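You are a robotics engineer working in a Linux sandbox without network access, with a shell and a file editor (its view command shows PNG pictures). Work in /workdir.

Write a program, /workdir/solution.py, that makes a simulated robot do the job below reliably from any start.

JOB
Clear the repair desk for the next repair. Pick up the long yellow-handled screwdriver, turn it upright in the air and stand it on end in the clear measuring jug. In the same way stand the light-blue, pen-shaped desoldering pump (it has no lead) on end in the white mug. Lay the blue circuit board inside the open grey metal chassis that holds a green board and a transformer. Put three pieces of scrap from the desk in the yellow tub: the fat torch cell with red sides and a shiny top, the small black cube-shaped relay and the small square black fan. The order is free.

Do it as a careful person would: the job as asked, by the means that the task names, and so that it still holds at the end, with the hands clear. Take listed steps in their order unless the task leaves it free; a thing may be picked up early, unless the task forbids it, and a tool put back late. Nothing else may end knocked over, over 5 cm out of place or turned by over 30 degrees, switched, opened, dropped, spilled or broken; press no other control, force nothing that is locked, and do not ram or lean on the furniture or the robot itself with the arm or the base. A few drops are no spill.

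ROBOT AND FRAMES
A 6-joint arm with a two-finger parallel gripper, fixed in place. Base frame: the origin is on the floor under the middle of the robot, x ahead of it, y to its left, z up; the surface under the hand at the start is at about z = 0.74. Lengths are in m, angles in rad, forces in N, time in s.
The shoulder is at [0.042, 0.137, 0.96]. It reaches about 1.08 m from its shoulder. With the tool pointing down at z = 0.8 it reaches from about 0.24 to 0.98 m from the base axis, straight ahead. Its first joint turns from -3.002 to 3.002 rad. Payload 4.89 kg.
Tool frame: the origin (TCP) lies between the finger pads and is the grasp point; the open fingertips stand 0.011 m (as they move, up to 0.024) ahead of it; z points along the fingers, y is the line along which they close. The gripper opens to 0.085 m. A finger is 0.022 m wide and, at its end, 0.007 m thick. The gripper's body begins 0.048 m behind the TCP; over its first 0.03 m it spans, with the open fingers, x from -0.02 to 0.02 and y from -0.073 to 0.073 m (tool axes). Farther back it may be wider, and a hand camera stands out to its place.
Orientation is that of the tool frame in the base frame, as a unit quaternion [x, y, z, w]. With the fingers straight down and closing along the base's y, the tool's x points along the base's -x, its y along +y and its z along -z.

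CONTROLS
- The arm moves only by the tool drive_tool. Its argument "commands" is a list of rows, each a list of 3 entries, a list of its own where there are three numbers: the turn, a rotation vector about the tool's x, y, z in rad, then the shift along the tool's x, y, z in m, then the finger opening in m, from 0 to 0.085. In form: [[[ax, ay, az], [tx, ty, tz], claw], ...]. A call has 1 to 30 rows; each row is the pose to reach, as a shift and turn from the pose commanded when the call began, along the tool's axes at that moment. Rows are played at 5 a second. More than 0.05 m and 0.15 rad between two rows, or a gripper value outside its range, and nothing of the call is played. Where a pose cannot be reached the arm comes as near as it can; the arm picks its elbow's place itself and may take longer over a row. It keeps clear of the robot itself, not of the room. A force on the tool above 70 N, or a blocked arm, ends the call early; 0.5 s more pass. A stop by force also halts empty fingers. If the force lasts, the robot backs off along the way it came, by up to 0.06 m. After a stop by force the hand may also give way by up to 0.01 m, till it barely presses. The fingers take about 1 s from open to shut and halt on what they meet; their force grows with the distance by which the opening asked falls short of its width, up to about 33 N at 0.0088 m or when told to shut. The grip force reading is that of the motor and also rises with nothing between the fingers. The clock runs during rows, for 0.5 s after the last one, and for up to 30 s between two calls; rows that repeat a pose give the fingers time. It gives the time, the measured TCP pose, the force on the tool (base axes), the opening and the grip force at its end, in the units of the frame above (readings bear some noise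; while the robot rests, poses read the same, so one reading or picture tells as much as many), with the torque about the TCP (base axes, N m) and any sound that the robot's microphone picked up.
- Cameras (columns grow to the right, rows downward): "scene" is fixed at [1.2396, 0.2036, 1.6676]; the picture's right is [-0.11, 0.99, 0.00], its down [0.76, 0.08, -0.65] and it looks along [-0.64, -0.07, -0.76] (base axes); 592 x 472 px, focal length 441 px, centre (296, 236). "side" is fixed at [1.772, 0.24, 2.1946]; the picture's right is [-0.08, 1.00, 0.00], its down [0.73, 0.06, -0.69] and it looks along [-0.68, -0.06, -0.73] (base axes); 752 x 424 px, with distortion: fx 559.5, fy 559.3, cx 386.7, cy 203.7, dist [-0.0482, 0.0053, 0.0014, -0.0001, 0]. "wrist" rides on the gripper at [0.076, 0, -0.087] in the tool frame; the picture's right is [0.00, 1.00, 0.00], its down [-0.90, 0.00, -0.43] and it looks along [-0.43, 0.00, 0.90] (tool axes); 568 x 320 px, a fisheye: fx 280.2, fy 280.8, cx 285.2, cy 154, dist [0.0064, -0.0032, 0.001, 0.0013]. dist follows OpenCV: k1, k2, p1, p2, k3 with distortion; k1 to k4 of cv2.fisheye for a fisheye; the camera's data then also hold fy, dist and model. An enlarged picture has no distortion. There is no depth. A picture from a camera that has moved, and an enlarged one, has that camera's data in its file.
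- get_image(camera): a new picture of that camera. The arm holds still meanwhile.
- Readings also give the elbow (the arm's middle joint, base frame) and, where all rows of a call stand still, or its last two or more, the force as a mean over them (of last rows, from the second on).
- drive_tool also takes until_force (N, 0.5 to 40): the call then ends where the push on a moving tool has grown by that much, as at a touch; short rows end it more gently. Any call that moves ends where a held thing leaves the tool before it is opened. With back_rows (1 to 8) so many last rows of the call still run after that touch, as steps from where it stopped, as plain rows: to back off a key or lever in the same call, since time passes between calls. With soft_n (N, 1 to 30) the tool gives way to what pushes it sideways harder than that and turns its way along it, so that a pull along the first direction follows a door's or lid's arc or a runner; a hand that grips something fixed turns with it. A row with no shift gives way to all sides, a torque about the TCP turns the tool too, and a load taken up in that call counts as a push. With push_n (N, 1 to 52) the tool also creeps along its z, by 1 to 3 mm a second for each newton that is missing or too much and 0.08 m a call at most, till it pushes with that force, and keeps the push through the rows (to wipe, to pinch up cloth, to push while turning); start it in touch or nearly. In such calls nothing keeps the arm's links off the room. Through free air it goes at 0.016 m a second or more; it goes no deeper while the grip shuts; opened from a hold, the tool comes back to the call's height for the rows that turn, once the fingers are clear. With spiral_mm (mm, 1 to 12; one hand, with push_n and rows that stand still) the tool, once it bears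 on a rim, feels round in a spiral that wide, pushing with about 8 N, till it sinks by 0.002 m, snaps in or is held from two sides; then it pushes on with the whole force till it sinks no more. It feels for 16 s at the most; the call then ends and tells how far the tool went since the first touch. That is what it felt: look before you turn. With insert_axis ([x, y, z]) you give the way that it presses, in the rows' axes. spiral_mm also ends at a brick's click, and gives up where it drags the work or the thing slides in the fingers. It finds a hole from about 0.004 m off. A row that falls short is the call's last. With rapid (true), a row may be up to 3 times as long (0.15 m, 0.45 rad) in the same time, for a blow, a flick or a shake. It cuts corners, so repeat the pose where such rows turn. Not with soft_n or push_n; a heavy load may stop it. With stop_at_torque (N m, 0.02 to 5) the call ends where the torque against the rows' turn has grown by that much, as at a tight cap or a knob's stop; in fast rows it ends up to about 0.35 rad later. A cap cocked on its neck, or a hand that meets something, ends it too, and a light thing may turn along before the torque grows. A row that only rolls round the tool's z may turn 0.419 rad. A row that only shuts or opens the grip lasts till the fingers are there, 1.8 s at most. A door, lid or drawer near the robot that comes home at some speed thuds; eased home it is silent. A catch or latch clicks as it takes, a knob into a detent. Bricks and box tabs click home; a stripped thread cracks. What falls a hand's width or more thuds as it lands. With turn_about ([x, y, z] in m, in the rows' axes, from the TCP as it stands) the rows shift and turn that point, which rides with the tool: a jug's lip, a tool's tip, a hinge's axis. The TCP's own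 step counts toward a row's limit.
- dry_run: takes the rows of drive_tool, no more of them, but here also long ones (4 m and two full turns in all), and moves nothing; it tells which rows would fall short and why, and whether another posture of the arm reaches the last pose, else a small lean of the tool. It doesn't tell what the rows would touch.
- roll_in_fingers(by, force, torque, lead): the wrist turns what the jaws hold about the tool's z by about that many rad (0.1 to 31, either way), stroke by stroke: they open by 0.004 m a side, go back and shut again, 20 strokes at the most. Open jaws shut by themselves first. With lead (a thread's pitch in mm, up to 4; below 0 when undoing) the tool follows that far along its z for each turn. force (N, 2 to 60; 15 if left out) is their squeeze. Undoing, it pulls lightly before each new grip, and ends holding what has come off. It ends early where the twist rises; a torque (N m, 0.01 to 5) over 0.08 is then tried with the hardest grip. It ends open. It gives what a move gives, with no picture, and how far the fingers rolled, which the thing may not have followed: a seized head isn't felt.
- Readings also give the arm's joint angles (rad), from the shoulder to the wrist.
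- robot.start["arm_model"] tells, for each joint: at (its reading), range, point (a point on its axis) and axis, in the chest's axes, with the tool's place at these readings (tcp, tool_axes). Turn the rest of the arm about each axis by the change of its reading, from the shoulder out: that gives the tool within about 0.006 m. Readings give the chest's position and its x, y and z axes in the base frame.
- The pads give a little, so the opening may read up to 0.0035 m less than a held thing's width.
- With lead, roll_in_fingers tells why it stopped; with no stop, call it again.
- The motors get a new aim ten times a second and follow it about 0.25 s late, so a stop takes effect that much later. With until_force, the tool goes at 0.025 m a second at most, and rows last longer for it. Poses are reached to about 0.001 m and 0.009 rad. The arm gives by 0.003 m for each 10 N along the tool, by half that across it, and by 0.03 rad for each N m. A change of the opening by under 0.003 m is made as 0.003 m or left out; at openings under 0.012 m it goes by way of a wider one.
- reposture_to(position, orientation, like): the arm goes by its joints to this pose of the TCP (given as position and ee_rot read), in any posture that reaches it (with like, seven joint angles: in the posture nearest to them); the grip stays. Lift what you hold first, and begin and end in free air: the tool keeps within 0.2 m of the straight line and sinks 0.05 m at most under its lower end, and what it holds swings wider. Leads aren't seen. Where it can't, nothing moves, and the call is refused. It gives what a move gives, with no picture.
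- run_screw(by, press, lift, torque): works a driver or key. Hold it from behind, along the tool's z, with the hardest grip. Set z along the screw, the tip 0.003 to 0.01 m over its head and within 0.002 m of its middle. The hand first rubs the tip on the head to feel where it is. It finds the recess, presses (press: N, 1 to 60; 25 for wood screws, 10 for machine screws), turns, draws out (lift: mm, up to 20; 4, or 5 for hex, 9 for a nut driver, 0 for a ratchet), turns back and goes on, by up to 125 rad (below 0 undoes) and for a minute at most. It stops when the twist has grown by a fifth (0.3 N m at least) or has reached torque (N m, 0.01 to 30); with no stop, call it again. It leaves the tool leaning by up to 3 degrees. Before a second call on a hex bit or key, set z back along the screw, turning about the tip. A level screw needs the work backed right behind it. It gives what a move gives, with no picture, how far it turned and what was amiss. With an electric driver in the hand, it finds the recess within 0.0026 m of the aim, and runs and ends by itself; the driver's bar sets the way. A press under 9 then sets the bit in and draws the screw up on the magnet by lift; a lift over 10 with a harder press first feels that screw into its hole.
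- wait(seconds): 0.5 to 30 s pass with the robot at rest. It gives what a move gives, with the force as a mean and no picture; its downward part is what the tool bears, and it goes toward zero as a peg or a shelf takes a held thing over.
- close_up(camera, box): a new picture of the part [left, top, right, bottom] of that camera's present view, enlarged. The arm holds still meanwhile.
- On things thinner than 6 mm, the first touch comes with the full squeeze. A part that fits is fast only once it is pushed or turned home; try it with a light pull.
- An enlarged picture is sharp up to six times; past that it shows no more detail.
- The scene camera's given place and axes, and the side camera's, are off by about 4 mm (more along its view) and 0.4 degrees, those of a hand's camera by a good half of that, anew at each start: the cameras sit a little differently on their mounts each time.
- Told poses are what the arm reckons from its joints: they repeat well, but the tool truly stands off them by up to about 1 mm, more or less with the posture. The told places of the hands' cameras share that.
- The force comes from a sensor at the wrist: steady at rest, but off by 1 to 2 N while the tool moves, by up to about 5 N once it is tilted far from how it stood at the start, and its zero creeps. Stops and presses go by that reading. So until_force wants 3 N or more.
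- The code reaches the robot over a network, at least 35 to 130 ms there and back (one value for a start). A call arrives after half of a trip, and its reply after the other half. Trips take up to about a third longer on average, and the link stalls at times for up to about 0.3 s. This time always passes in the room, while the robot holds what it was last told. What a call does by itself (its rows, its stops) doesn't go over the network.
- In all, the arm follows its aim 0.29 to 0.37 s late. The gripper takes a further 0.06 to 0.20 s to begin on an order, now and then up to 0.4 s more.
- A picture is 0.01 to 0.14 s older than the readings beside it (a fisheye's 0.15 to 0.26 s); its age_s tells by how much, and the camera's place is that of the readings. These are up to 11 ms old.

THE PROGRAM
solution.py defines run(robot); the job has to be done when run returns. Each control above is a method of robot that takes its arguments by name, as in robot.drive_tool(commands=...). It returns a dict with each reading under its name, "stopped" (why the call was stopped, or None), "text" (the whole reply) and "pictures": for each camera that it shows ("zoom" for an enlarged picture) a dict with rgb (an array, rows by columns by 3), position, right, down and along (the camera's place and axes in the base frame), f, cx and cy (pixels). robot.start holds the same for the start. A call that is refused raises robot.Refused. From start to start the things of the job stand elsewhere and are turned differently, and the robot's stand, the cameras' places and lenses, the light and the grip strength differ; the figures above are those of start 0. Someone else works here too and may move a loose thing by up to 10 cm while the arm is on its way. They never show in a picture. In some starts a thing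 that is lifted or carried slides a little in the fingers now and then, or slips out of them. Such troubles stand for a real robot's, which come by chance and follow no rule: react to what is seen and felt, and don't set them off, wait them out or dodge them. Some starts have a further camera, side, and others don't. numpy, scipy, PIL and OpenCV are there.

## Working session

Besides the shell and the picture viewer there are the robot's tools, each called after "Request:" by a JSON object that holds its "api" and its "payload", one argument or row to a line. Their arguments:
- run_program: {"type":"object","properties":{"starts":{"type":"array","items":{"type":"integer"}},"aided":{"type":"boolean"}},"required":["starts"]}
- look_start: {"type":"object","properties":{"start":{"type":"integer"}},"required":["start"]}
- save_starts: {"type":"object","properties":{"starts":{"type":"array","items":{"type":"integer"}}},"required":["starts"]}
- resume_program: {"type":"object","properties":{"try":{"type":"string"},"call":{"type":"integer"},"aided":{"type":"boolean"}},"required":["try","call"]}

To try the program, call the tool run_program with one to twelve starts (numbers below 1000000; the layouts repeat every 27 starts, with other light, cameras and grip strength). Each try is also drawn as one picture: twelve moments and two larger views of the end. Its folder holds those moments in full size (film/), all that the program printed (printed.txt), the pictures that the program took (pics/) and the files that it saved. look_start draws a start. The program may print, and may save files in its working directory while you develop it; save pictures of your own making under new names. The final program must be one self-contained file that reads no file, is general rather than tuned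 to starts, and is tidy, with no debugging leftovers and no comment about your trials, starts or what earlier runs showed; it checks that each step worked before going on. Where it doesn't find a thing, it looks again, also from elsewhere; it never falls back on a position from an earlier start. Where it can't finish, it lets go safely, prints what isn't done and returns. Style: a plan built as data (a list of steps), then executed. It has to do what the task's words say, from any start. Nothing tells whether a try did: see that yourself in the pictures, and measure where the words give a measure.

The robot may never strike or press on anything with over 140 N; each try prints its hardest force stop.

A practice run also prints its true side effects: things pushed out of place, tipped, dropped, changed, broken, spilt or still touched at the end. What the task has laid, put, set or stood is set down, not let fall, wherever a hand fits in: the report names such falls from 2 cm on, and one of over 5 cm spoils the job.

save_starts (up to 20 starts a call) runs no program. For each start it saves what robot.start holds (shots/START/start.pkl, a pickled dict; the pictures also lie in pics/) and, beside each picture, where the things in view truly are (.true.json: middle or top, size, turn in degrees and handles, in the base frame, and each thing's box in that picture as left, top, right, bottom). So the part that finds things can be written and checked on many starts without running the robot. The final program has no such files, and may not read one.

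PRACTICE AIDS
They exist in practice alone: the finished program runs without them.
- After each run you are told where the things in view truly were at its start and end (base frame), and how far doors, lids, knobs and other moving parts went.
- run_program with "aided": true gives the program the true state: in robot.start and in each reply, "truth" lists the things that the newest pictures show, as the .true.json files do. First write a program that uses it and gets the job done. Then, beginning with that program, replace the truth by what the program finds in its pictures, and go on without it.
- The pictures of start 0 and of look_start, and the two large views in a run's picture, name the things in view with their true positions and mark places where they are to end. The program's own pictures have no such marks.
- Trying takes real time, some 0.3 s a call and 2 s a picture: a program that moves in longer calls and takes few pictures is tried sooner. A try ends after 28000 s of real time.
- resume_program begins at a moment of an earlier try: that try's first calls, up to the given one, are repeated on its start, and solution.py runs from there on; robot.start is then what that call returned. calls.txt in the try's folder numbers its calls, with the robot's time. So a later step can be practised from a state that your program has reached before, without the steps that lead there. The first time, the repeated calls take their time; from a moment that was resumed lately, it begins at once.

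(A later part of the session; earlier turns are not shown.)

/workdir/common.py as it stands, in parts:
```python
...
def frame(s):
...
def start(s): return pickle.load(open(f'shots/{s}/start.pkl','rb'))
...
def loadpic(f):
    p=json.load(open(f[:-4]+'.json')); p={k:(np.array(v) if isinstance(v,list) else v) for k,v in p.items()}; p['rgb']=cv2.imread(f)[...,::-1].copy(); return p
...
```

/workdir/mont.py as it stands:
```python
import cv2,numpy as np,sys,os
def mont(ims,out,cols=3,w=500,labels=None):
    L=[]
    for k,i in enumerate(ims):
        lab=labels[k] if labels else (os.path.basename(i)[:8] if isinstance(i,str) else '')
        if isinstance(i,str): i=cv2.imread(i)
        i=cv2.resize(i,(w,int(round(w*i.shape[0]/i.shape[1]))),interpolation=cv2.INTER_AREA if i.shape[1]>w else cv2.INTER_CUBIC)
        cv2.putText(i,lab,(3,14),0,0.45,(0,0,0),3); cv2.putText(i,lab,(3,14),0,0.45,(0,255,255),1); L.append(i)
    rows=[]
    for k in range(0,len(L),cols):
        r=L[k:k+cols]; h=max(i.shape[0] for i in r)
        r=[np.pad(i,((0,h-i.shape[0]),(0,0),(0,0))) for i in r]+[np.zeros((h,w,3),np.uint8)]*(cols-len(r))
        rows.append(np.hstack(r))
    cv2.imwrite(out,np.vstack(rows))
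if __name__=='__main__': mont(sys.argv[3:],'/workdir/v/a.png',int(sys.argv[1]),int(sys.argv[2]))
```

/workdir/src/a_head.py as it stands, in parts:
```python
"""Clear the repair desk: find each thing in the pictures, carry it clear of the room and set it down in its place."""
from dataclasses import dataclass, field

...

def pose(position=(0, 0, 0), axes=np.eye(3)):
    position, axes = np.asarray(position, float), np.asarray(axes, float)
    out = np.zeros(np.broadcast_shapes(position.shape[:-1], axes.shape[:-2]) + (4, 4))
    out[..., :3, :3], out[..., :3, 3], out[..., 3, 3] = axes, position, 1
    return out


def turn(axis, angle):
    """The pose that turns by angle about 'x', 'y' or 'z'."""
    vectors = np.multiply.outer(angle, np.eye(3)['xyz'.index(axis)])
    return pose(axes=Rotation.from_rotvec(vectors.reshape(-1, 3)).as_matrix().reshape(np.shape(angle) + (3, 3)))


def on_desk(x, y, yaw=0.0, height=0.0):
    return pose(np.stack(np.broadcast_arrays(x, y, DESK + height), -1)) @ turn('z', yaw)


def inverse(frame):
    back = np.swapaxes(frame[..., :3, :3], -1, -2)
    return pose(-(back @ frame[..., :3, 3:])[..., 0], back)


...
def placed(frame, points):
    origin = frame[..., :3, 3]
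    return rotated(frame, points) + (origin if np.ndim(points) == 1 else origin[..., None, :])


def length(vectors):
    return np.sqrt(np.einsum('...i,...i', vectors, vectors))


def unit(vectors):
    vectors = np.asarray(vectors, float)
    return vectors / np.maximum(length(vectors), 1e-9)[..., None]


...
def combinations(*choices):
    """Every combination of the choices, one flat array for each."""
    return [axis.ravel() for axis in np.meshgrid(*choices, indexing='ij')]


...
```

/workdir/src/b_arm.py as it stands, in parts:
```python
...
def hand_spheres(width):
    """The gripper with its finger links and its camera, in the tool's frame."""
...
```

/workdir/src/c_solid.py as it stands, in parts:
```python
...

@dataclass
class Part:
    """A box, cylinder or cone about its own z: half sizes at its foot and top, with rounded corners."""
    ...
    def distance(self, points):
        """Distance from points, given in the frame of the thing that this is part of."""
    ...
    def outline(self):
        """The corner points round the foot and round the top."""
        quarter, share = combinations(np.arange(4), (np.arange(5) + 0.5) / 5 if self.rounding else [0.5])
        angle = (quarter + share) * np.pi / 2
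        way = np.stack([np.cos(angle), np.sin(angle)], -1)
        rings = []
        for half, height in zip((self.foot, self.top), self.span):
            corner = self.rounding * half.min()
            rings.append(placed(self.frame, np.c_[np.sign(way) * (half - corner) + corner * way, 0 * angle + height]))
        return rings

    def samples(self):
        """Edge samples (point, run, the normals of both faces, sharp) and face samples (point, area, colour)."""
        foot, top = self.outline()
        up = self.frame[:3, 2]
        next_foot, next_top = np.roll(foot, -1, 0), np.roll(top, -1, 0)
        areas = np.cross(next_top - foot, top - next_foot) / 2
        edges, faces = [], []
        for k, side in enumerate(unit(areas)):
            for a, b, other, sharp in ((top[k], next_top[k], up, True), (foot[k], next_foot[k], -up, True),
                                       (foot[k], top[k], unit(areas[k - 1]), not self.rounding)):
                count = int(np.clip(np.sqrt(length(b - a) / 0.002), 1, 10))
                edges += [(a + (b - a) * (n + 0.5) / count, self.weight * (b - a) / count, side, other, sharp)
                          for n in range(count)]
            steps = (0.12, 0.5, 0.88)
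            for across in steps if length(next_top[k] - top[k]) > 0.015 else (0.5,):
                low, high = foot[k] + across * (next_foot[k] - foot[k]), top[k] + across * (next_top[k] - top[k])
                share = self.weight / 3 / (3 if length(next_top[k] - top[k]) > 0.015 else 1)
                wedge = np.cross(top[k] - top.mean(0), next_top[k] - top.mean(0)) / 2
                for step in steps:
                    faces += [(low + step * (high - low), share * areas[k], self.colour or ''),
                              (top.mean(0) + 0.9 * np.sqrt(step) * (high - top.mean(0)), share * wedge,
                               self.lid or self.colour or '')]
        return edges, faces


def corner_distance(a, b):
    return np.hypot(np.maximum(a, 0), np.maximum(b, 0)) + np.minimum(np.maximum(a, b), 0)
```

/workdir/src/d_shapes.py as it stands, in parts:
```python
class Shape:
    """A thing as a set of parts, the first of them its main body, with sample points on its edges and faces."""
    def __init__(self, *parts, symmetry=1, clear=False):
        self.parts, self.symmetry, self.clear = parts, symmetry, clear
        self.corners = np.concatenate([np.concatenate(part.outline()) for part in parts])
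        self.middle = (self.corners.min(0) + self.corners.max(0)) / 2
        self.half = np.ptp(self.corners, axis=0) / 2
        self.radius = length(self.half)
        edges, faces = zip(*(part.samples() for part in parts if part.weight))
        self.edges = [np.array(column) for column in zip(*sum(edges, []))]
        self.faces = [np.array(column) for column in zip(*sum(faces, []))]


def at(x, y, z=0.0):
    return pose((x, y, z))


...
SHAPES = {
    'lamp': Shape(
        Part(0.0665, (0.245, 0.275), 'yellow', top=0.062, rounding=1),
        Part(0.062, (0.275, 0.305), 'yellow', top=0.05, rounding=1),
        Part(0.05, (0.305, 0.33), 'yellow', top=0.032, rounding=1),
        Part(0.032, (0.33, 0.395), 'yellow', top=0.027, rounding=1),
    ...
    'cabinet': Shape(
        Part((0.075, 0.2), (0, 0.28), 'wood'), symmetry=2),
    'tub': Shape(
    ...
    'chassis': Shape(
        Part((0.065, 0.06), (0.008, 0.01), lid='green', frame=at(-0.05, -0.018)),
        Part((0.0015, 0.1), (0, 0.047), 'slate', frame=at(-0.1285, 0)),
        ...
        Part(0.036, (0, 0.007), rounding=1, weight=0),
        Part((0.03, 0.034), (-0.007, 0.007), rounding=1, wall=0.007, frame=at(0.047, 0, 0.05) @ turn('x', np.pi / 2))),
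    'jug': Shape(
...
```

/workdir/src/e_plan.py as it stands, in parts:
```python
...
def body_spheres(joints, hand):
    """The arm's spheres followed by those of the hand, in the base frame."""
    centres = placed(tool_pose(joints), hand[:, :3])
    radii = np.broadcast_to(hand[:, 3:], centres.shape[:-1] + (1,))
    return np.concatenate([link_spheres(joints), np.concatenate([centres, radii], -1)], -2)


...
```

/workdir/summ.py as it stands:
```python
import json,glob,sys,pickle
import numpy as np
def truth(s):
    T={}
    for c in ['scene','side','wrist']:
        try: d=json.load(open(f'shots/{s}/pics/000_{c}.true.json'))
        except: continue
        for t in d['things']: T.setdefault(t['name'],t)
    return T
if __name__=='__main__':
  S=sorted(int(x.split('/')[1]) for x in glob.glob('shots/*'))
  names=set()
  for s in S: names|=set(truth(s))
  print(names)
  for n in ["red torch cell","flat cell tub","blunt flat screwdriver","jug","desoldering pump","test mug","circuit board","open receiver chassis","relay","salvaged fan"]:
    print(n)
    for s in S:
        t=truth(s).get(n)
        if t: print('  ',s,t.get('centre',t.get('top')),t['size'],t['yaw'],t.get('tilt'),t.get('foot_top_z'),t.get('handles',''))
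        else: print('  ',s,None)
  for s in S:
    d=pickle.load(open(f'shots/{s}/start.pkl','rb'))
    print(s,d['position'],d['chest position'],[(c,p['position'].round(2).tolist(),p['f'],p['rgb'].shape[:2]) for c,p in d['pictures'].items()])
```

View /workdir/v/a.png

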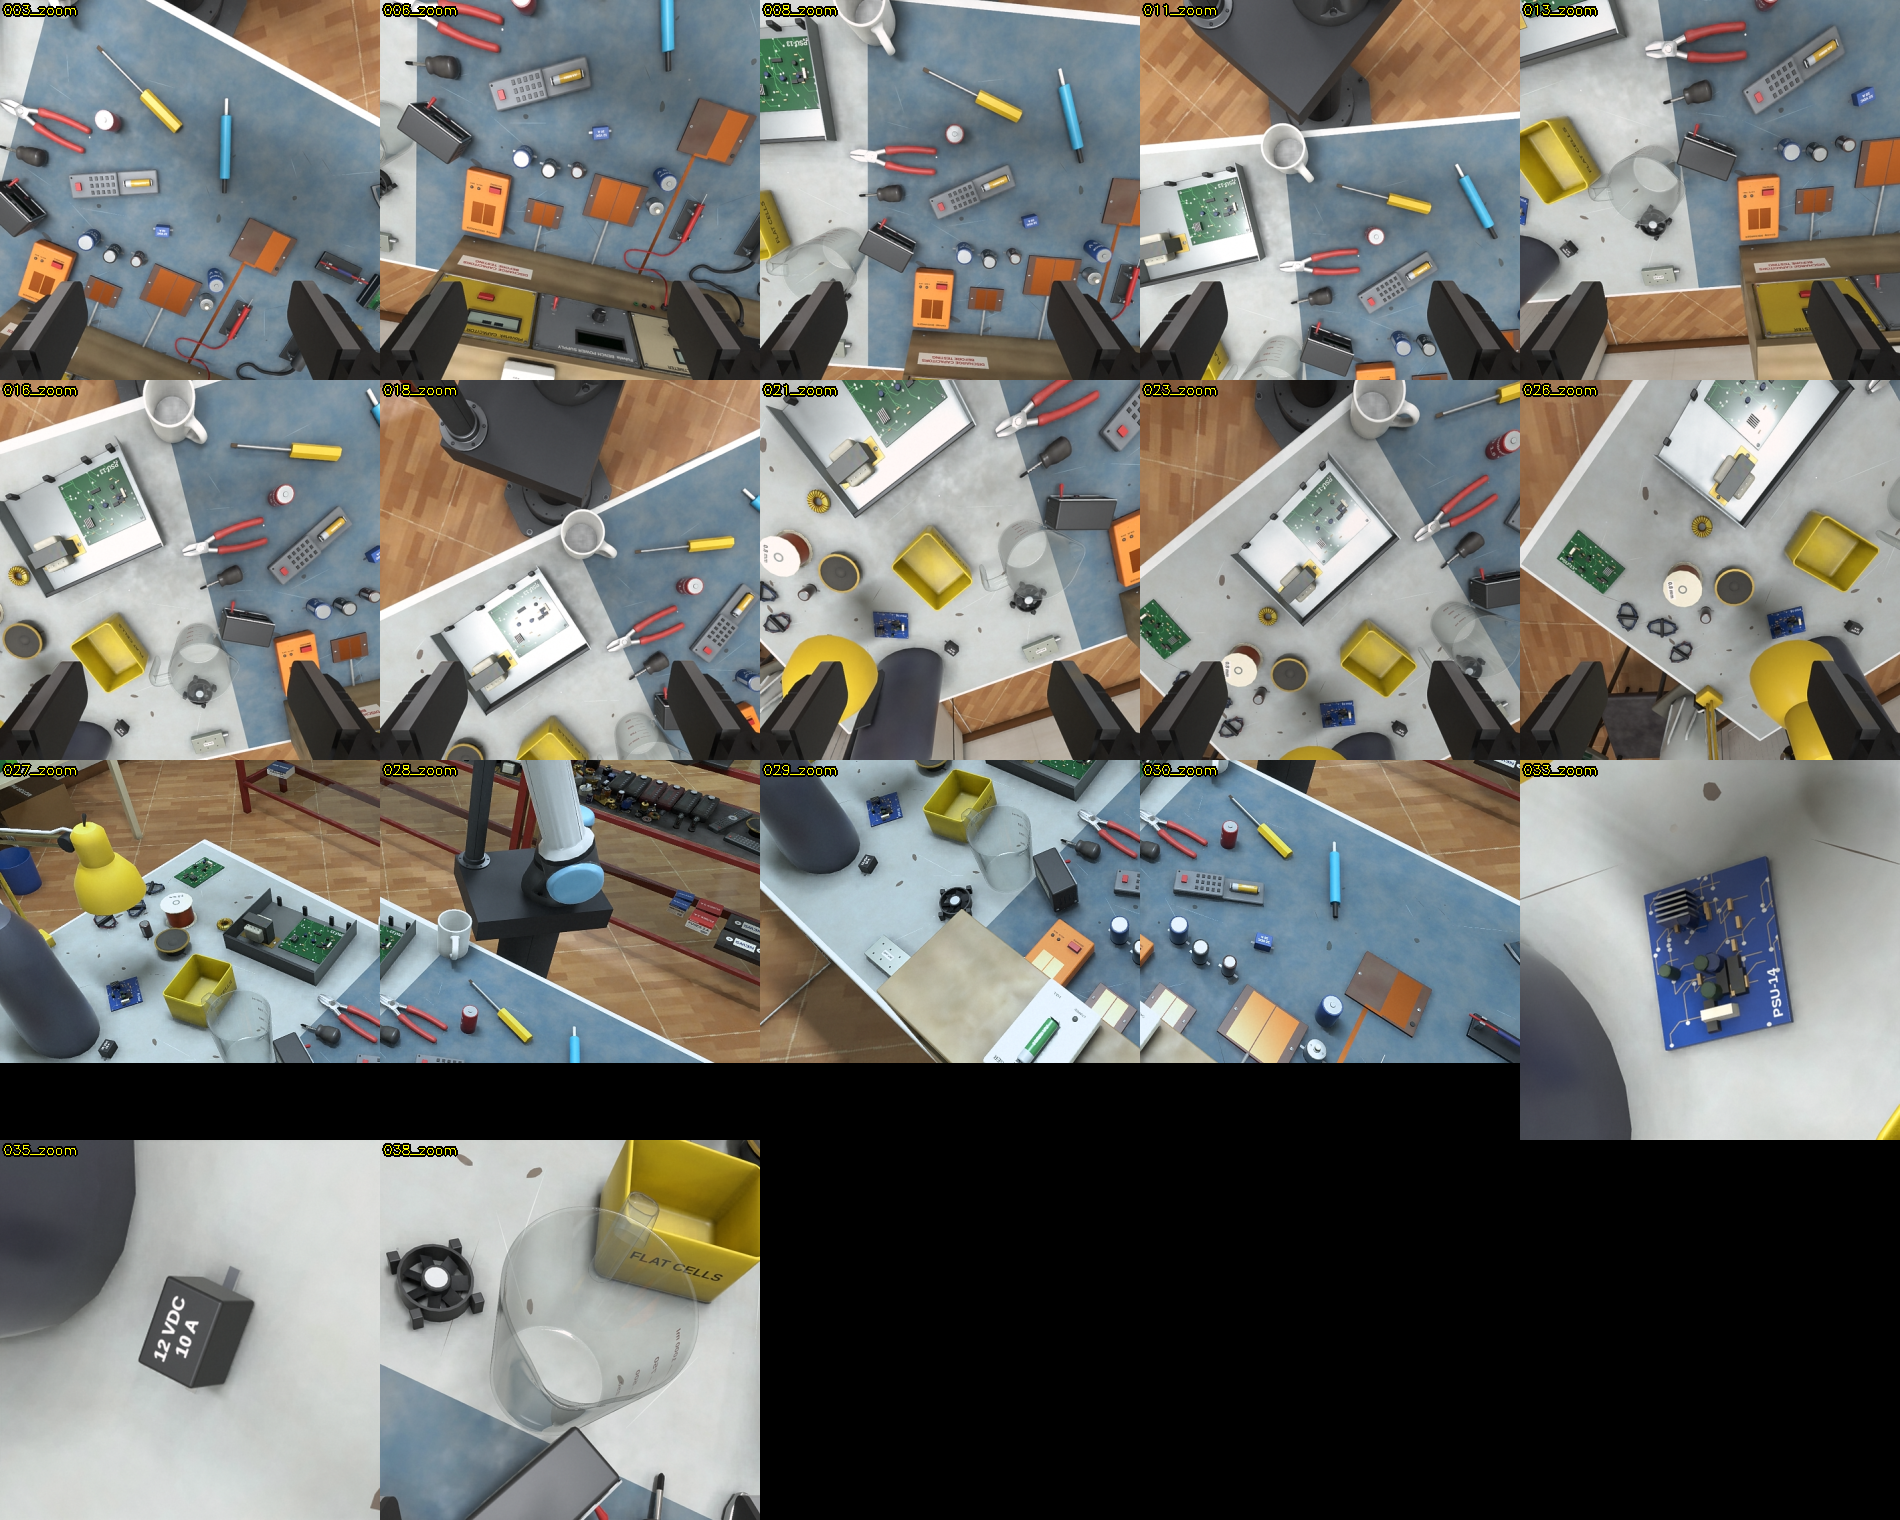

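```bash
cd /workdir && python3 - <<'E'
import re
s=open('src/c_solid.py').read()
a=s.index('    def samples(self):'); b=s.index('def corner_distance')
s=s[:a]+'''    def samples(self):
        """Edge samples (point, run, the normals of both faces, crease, colour) and face samples (point, area, colour)."""
        foot, top = self.outline()
        up, middle = self.frame[:3, 2], top.mean(0)
        colour, lid = COLOURS.index(self.colour), COLOURS.index(self.lid or self.colour)
        next_foot, next_top = np.roll(foot, -1, 0), np.roll(top, -1, 0)
        areas = np.cross(next_top - foot, top - next_foot) / 2
        edges, faces = [], []
        for k, side in enumerate(unit(areas)):
            for a, b, other, crease in ((top[k], next_top[k], up, 1.0 if self.wall else 0.4),
                                        (foot[k], next_foot[k], -up, 0.4),
                                        (foot[k], top[k], unit(areas[k - 1]), 0.0 if self.rounding else 0.2)):
                count = int(np.clip(np.sqrt(length(b - a) / 0.002), 1, 16))
                edges += [(a + (b - a) * (n + 0.5) / count, self.weight * (b - a) / count, side, other, crease, colour)
                          for n in range(count)]
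            steps = (0.14, 0.5, 0.86)
            columns = steps if length(next_top[k] - top[k]) > 0.015 else (0.5,)
            wedge, share = np.cross(top[k] - middle, next_top[k] - middle) / 2, self.weight / 3 / len(columns)
            for across, step in zip(*combinations(columns, steps)):
                low, high = foot[k] + across * (next_foot[k] - foot[k]), top[k] + across * (next_top[k] - top[k])
                faces += [(low + step * (high - low), share * areas[k], colour),
                          (middle + np.sqrt(step) * (high - middle), share * wedge, lid)]
        return edges, [face for face in faces if face[2]]


'''+s[b:]
s=s.replace("@dataclass\nclass Part","COLOURS = [None, 'yellow', 'wood', 'green', 'cyan', 'blue', 'red', 'dark', 'white']\n\n\n@dataclass\nclass Part")
open('src/c_solid.py','w').write(s)
s=open('src/d_shapes.py').read()
s=s.replace("'slate'","'dark'").replace("'black'","'dark'")
a=s.index("        edges, faces = zip("); b=s.index("def at(")
s=s[:a]+'''        edges, faces = [], [(np.zeros(3), np.zeros(3), 0)]
        for part in (part for part in parts if part.weight):
            own_edges, own_faces = part.samples()
            beside = np.array([point + 0.001 * second for point, _, _, second, _, _ in own_edges])
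            gaps = np.min([other.distance(beside) for other in parts], 0)
            edges += [edge for edge, gap in zip(own_edges, gaps) if gap > 0.0007]
            faces += own_faces
        self.edges, self.faces = ([np.array(column) for column in zip(*rows)] for rows in (edges, faces))


'''+s[b:]
s=s.replace("Part((0.065, 0.06), (0.008, 0.01), lid='green'","Part((0.065, 0.06), (0.008, 0.01), 'green'")
open('src/d_shapes.py','w').write(s)
E
cat > src/g_vision.py <<'E'

# ---------------------------------------------------------------- seeing

def ramp(values, zero, one):
    return np.clip((values - zero) / (one - zero), 0, 1)


class View:
    """An enlarged picture with its camera; the robot's own body, given as spheres, is masked out."""

    def __init__(self, shot, body):
        self.rgb = shot['rgb']
        axes = Rotation.from_matrix(np.stack([shot['right'], shot['down'], shot['along']], -1)).as_matrix()
        self.frame = pose(shot['position'], axes)
        self.focus, self.centre = shot['f'], np.array([shot['cx'], shot['cy']]) - 0.5
        self.free = np.pad(np.ones(np.array(self.rgb.shape[:2]) - 4, np.uint8), 2)
        depths = placed(inverse(self.frame), body[:, :3])[:, 2]
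        for spot, radius, depth in zip(self.pixels(body[:, :3]), body[:, 3], depths):
            if depth > 0.045:
                cv2.circle(self.free, (int(spot[0]), int(spot[1])), int(1.25 * self.focus * radius / depth) + 3, 0, -1)

    @property
    def eye(self):
        return self.frame[:3, 3]

    def pixels(self, points, frames=np.eye(4)):
        local = placed(inverse(self.frame) @ frames, points)
        return (self.centre + self.focus * local[..., :2] / np.maximum(local[..., 2:], 0.01)).astype(np.float32)

    def cells(self, pixels):
        """Row and column indices of pixels, those outside the picture moved onto its border."""
        return tuple(np.clip(pixels[..., 1 - k] + 0.5, 0, self.free.shape[k] - 1).astype(int) for k in (0, 1))

    @cached_property
    def colours(self):
        """How far each pixel shows each of COLOURS, from 0 to 255."""
        smooth = cv2.GaussianBlur(self.rgb.astype(np.float32) / 255, (0, 0), 0.8)
        hue, saturation, value = cv2.split(cv2.cvtColor(smooth, cv2.COLOR_RGB2HSV))
        chroma = saturation * value

        def tint(middle, spread, pale, full):
            off = np.abs((hue - middle + 180) % 360 - 180)
            return ramp(off, spread + 5, spread - 2) * ramp(saturation, pale, full) * ramp(chroma, 0.05, 0.1)

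        maps = [0 * hue, tint(53, 10, 0.3, 0.48), tint(43, 12, 0.08, 0.16) * ramp(saturation, 0.52, 0.42),
                tint(140, 25, 0.15, 0.3), tint(192, 10, 0.36, 0.48), tint(223, 11, 0.18, 0.4), tint(353, 13, 0.25, 0.42),
                ramp(value, 0.52, 0.36) * ramp(chroma, 0.12, 0.075), ramp(value, 0.45, 0.65) * ramp(saturation, 0.25, 0.15)]
        return (255 * np.stack(maps, -1)).astype(np.uint8)

    @cached_property
    def edges(self):
        """Thin edges as the cosine and sine of twice their direction, in a pyramid of growing blur."""
        smooth = cv2.GaussianBlur(np.sqrt(self.rgb.astype(np.float32) + 20), (0, 0), 1.0)
        dx, dy = (cv2.Scharr(smooth, -1, *order) / 32 for order in ((1, 0), (0, 1)))
        double = np.stack([(dy * dy - dx * dx).mean(-1), (-2 * dx * dy).mean(-1)], -1)
        size = np.sqrt(length(double))
        normal = np.arctan2(-double[..., 1], -double[..., 0]) / 2
        rows, columns = np.indices(size.shape, np.float32)
        sides = [cv2.remap(size, columns + way * np.cos(normal), rows + way * np.sin(normal), cv2.INTER_LINEAR)
                 for way in (-1, 1)]
        grain = np.percentile(size, 30) + 0.004
        strength = (size >= np.maximum(*sides)) * (0.7 * ramp(size, 1.5 * grain, 4 * grain) + 0.3 * ramp(size, 0, 0.6))
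        levels = [cv2.GaussianBlur((unit(double) * strength[..., None]).astype(np.float32), (0, 0), 1.2) * 2.9]
        while len(levels) < 6:
            levels.append(cv2.GaussianBlur(cv2.pyrDown(levels[-1]), (0, 0), 0.9) * 2)
        return levels

    def agreement(self, shape, frames, blur):
        """For each frame: how well the shape's edges and its colours match the picture, and how much of it is in sight."""
        point, run, first, second, crease, colour = shape.edges
        eyes = placed(inverse(frames), self.eye)
        facing = [eyes @ normal.T > (point * normal).sum(-1) for normal in (first, second)]
        outline = facing[0] != facing[1]
        shown = np.where(outline, 1, crease * (facing[0] | shape.clear)).astype(np.float32)
        some = shown.any(0)
        spots = self.pixels(point[some], frames)
        along = self.pixels((point + run)[some], frames) - spots
        extent = length(along) + 1e-6
        weight = shown[:, some] * extent * self.free[self.cells(spots)]
        level = int(np.clip(np.round(np.log2(blur * self.focus / length(eyes - shape.middle).mean() / 1.2)), 0, 5))
        found = cv2.remap(self.edges[level], spots / 2 ** level, None, cv2.INTER_LINEAR)
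        x, y = along[..., 0], along[..., 1]
        match = np.clip((found[..., 0] * (x * x - y * y) + found[..., 1] * 2 * x * y) / extent ** 2, -0.3, 1.1)
        in_sight = weight.sum(1) / (shown[:, some] * extent).sum(1)

        outside = self.cells(self.pixels((point + max(0.003, blur) * unit(first + second))[some], frames))
        spilt = mean_of(self.colours[(*outside, colour[some])], weight * (outline & (colour > 0))[:, some])
        point, area, colour = shape.faces
        inside = self.cells(self.pixels(point, frames))
        area = np.maximum(eyes @ area.T - (point * area).sum(-1), 0) * self.free[inside]
        return mean_of(match, weight), (mean_of(self.colours[(*inside, colour)], area) - 0.7 * spilt) / 255, in_sight


def mean_of(values, weights):
    return (values * weights).sum(-1) / (weights.sum(-1) + 1e-12)
E
sed -i 's/^from dataclasses import dataclass, field/from dataclasses import dataclass, field\nfrom functools import cached_property/' src/a_head.py
cat > build.sh <<'E'
#!/bin/bash
cd /workdir; cat src/[a-o]_*.py > ${1:-lib.py}
E
chmod +x build.sh; ./build.sh
cat > tvlib.py <<'E'
import json,glob,time,sys,re
import numpy as np,cv2
from lib import *
import common
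from mont import mont
TN={'cell':'red torch cell','tub':'flat cell tub','screwdriver':'blunt flat screwdriver','jug':'jug','pump':'desoldering pump','mug':'test mug','board':'circuit board','chassis':'open receiver chassis','relay':'relay','fan':'salvaged fan'}
def deskpose(s):
    f=common.frame(s)
    R,t=f if f else (np.eye(3),np.array([0,.1,0]))
    return pose(t,R)
def tframes(lists,s):
    T={}
    for L in lists:
        for t in L:
            if t['name']=='relay' and t['size'][2]<0.02: continue
            if t['name'] not in T or ('top' in t and 'top' not in T[t['name']]): T[t['name']]=t
    F={}
    for n,tn in TN.items():
        if tn in T:
            t=T[tn]; c=t.get('top',t.get('centre')); F[n]=on_desk(c[0],c[1],np.radians(t['yaw']))
            if 'top' not in t and n=='mug': F[n]=F[n]@at(-.017,0)
    D=deskpose(s)
    F['lamp']=D@on_desk(.648,-.285);F['steam cleaner']=D@on_desk(.865,-.322,np.pi/2);F['cabinet']=D@on_desk(.925,.705)
    return F
def load(run):
    meta=json.load(open(run+'/meta.json')); s=int(re.search(r'start(\d+)',run).group(1))
    V=[]
    for m,f in zip(meta,sorted(glob.glob(run+'/pics/*zoom.png'))):
        v=View(common.loadpic(f),body_spheres(np.array(m['joints']),hand_spheres(min(m['width'],.085)))); v.tag=m['tag']; v.file=f; v.cam=m['cam']; v.joints=np.array(m['joints']); V.append(v)
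    return V,tframes([list(common.truth(s%27).values())]+[m['truth'] for m in meta],s),s
def overlay(v,shape,frames,pad=1.5,size=300,cols=[(0,0,255),(0,255,0),(255,0,255)]):
    c=v.pixels(shape.corners,frames[0]); m=(c.min(0)+c.max(0))/2; h=min(400,np.ptp(c,axis=0).max()/2*pad)
    if h==400: m=np.array(v.rgb.shape[1::-1])/2; h=300
    k=size/2/h; M=np.array([[k,0,size/2-k*m[0]],[0,k,size/2-k*m[1]]])
    im=v.rgb[...,::-1].copy(); im[v.free==0,1]//=2
    im=cv2.warpAffine(im,M,(size,size),flags=cv2.INTER_CUBIC)
    p,r,a,b,cr,_=shape.edges
    for F,col in zip(frames,cols):
        e=placed(inverse(F),v.eye); fa,fb=((e-p)*a).sum(1)>0,((e-p)*b).sum(1)>0
        ok=(fa!=fb)|((cr>0)&(fa|shape.clear))
        for q in v.pixels(p[ok],F):
            q=M@np.r_[q,1]
            if np.abs(q).max()<5000: cv2.circle(im,(int(q[0]*8),int(q[1]*8)),8,col,-1,cv2.LINE_AA,3)
    return im
RUNS=sorted(glob.glob('runs/006*'))+['runs/005_start25']
E
cat > tmp.py <<'E'
from tvlib import *
for n,s in SHAPES.items(): print(n,len(s.edges[0]),len(s.faces[0]))
V,F,s=load('runs/005_start25')
ims=[];lab=[]
inv={v:k for k,v in TN.items()}
for v in V:
    if v.tag in inv:
        n=inv[v.tag]; ims.append(overlay(v,SHAPES[n],[F[n]],1.2)); lab.append(n+' %.2f %.2f %.2f'%tuple(x[0] for x in v.agreement(SHAPES[n],F[n][None],0.002)))
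mont(ims,'v/a.png',7,280,lab)
E
python3 tmp.py; python3 -c "
import json
for m in json.load(open('/workdir/runs/006_start1/meta.json'))[:2]:
    print([t for t in m['truth'] if t['name']=='relay'])"
```

```text
lamp 400 961
steam cleaner 452 505
cabinet 132 73
tub 204 169
chassis 446 385
mug 354 1
jug 355 1
board 48 73
fan 228 277
relay 36 73
cell 140 121
screwdriver 320 121
pump 340 361
[{'name': 'relay', 'centre': [0.399, -0.925, 0.752], 'size': [0.044, 0.022, 0.024], 'yaw': 158.0, 'tilt': 0, 'foot_top_z': [0.74, 0.764]}]
[{'name': 'relay', 'centre': [0.399, -0.925, 0.752], 'size': [0.044, 0.022, 0.024], 'yaw': 158.0, 'tilt': 0, 'foot_top_z': [0.74, 0.764]}]
```

View /workdir/v/a.png

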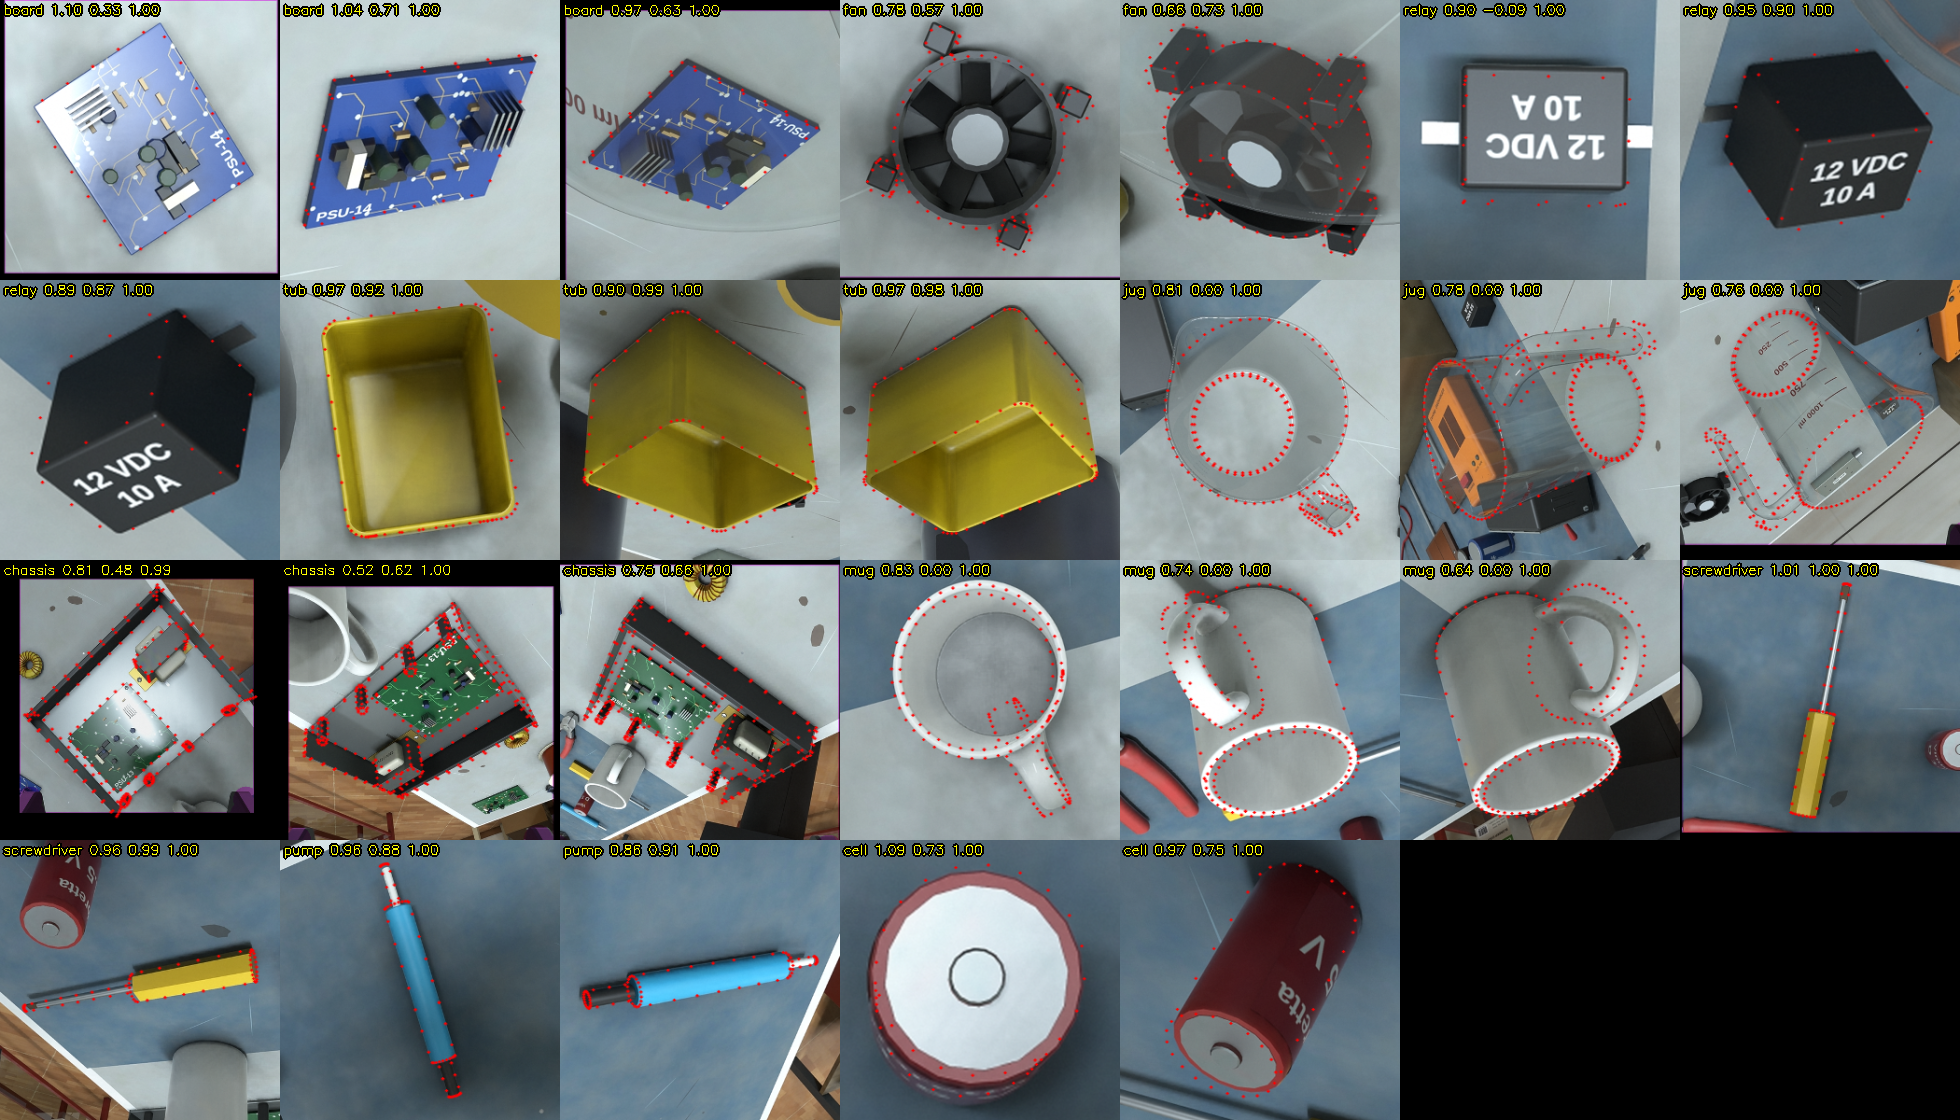

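```bash
cd /workdir && python3 - <<'E'
s=open('src/d_shapes.py').read()
s=s.replace("""        Part((0.03, 0.034), (-0.007, 0.007), rounding=1, wall=0.007, frame=at(0.047, 0, 0.05) @ turn('x', np.pi / 2))),""","""        Part((0.004, 0.007), (0.034, 0.066), frame=at(0.071, 0)),
        Part((0.015, 0.007), (0.072, 0.08), frame=at(0.054, 0)),
        Part((0.02, 0.008), (0.018, 0.083), frame=at(0.057, 0), weight=0)),""")
s=s.replace("gaps = np.min([other.distance(beside) for other in parts], 0)","gaps = np.min([other.distance(beside) for other in parts if other.weight], 0)")
s=s.replace("Part(0.0297, (0, 0.02), 'dark', rounding=1)","Part(0.029, (0, 0.02), 'dark', rounding=1)")
s=s.replace("Part(0.0045, (0, 0.02), 'dark', frame=at(x, y)) for x in (-0.0255, 0.0255) for y in (-0.0255, 0.0255)","Part(0.004, (0, 0.02), 'dark', frame=at(x, y)) for x in (-0.026, 0.026) for y in (-0.026, 0.026)")
s=s.replace("Part((0.075, 0.2), (0, 0.28), 'wood')","Part((0.075, 0.475), (0, 0.28), 'wood')")
open('src/d_shapes.py','w').write(s)
E
./build.sh; cat > tmp.py <<'E'
from tvlib import *
ims=[];lab=[]
for run in [RUNS[0],RUNS[3]]:
  V,F,s=load(run)
  for n in ['lamp','steam cleaner','cabinet']:
    A=[(v.agreement(SHAPES[n],F[n][None],0.004),v) for v in V]
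    A.sort(key=lambda a:-a[0][2][0])
    for a,v in A[:3]:
        ims.append(overlay(v,SHAPES[n],[F[n]],1.2,400)); lab.append(n+' %.2f %.2f %.2f'%tuple(x[0] for x in a))
mont(ims,'v/a.png',6,330,lab)
E
python3 tmp.py
```

```text
(no output)
```

View /workdir/v/a.png

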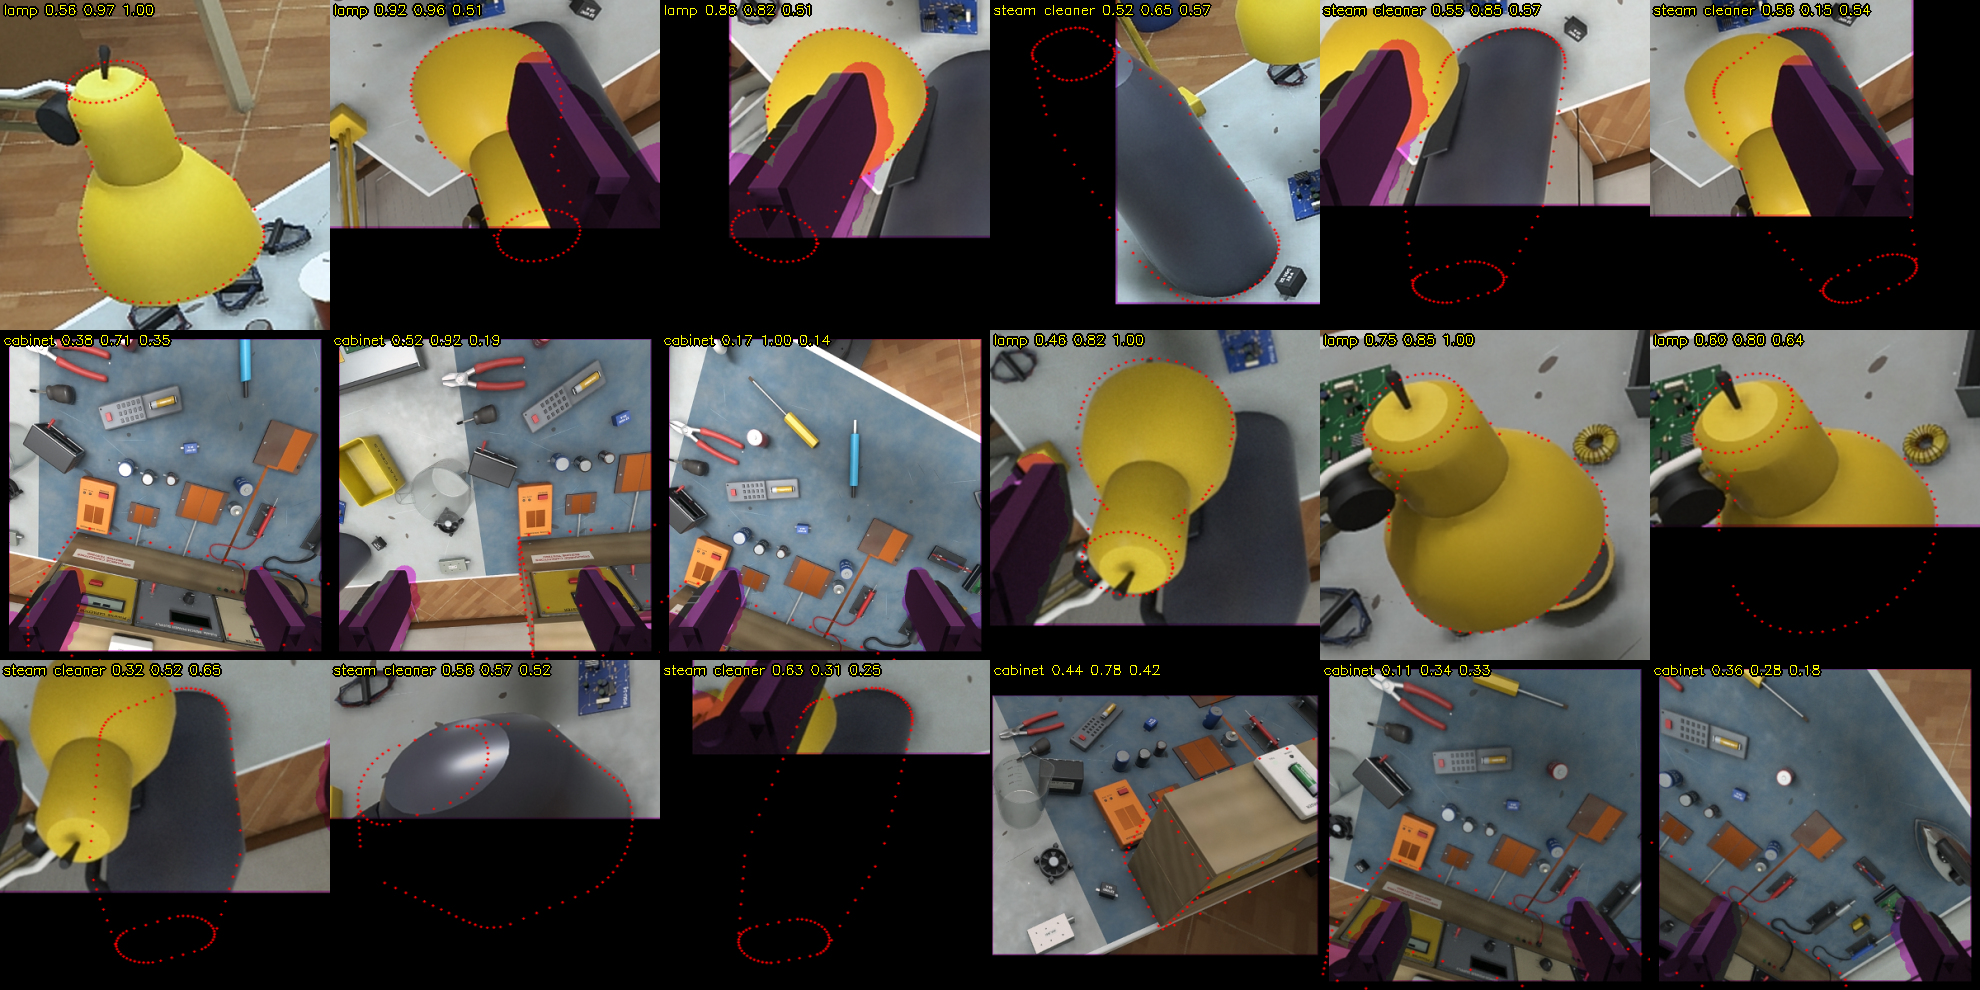

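```bash
cd /workdir && cat > tmp.py <<'E'
from tvlib import *
ims=[];lab=[]
for run in RUNS:
  V,F,s=load(run)
  for n in ['steam cleaner']:
    A=[(v.agreement(SHAPES[n],F[n][None],0.004),v) for v in V]
    A.sort(key=lambda a:-a[0][2][0]*a[0][1][0])
    for a,v in A[:2]:
        ims.append(overlay(v,SHAPES[n],[F[n]],1.2,400)); lab.append(n+' %.2f %.2f %.2f'%tuple(x[0] for x in a))
mont(ims,'v/a.png',6,330,lab)
E
python3 tmp.py
```

```text
(no output)
```

View /workdir/v/a.png

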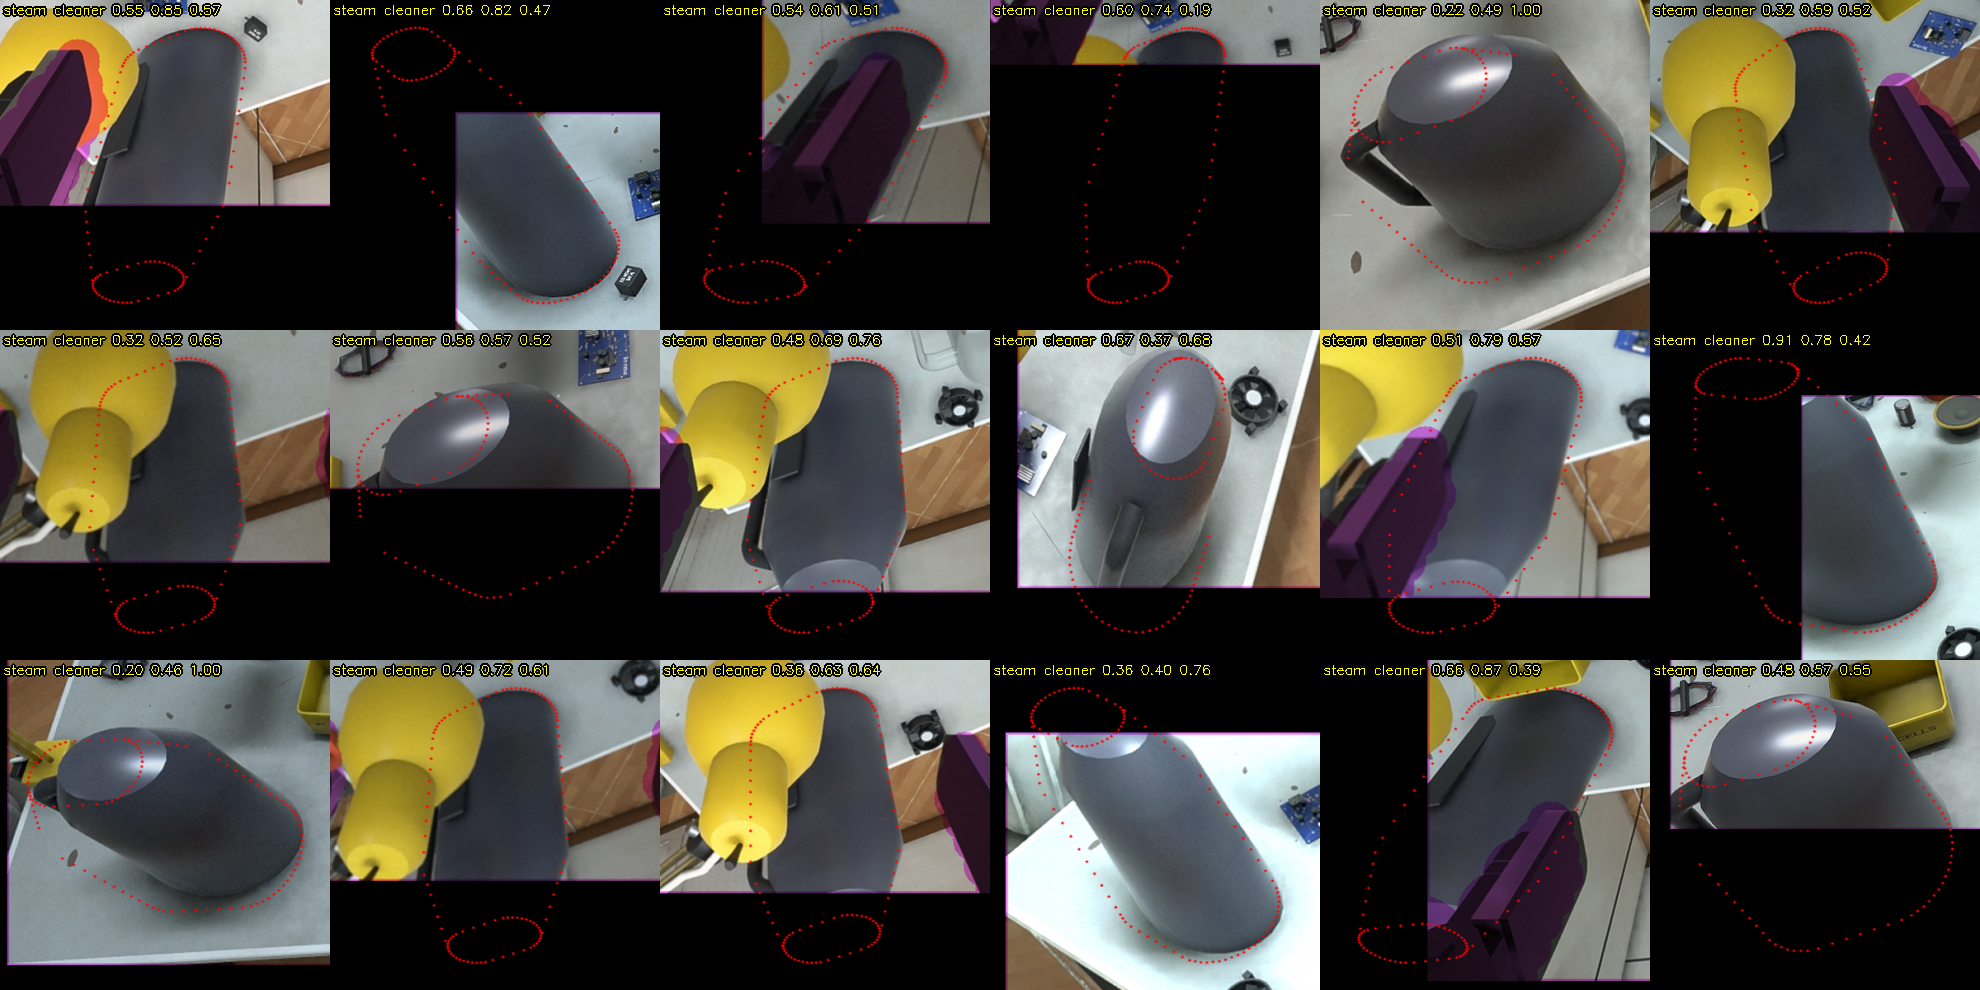

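```bash
cd /workdir && sed -i 's/            corner = self.rounding \* half.min()$/            corner = self.rounding * half/' src/c_solid.py && ./build.sh && cat > fitdims.py <<'E'
from tvlib import *
rng=np.random.default_rng(0)
def cleaner(p): return Shape(Part(p[2:4],(0,p[6]),'dark',top=p[4:6],rounding=1),Part(p[4:6],(p[6],p[9]),'dark',top=p[7:9],rounding=1)),on_desk(p[0],p[1],np.pi/2+p[10]*5)
def cab(p): return Shape(Part(p[2:4],(0,p[4]),'wood')),on_desk(p[0]+p[2],p[1]+p[3])
def lamp(p): return Shape(Part(p[2],(p[3],p[5]),'yellow',top=p[4],rounding=1),Part(p[4],(p[5],p[7]),'yellow',top=p[6],rounding=1),Part(p[6],(p[7],p[9]),'yellow',top=p[8],rounding=1),Part(p[8],(p[9],p[11]),'yellow',top=p[10],rounding=1)),on_desk(p[0],p[1])
n=sys.argv[1]
make,p={'steam cleaner':(cleaner,[.865,-.305,.095,.065,.085,.055,.24,.055,.035,.32,0]),'cabinet':(cab,[.85,.23,.075,.475,.28]),'lamp':(lamp,[.648,-.285,.0665,.245,.062,.275,.05,.305,.032,.33,.027,.39])}[n]
D=[]
for run in RUNS:
  V,F,s=load(run)
  for v in V:
    a=v.agreement(SHAPES[n],F[n][None],0.004)
    if a[2][0]>(0.15 if n=='cabinet' else 0.35) and a[1][0]>0.3: D.append((v,deskpose(s)))
print(len(D))
p=np.array(p); sp=0.006
for it in range(22):
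    P=p+sp*rng.normal(size=(50,len(p))); sc=[]
    for q in P:
        sh,f=make(q); A=np.array([v.agreement(sh,(d@f)[None],max(sp,0.003 if v.cam=='wrist' else 0.006)) for v,d in D])[...,0]
        sc.append(((A[:,0]+A[:,1])*A[:,2]).sum()/A[:,2].sum())
    p=P[np.argsort(sc)[-10:]].mean(0); sp*=0.92
print(n,p.round(4).tolist(),max(sc))
sh,f=make(p); D.sort(key=lambda x:-x[0].agreement(sh,(x[1]@f)[None],.003)[2][0])
mont([overlay(v,sh,[d@f],1.2,400) for v,d in D[:12]],'v/%s.png'%n[:3],6,330)
E
(python3 fitdims.py 'steam cleaner' & python3 fitdims.py cabinet; wait; python3 fitdims.py lamp); python3 -c "
import cv2,numpy as np
cv2.imwrite('/workdir/v/a.png',np.vstack([cv2.imread('/workdir/v/%s.png'%n) for n in ('ste','cab')]))"
```

```text
19
cabinet [0.8625, 0.2329, 0.0664, 0.4771, 0.3042] 1.4352472461982122
29
steam cleaner [0.8611, -0.3083, 0.099, 0.0705, 0.0892, 0.0508, 0.2397, 0.0498, 0.0384, 0.3223, -0.0018] 1.5271697211748139
26
lamp [0.6483, -0.2827, 0.0646, 0.246, 0.0624, 0.2769, 0.0506, 0.3023, 0.0379, 0.3278, 0.0263, 0.3942] 1.530841040551907
```

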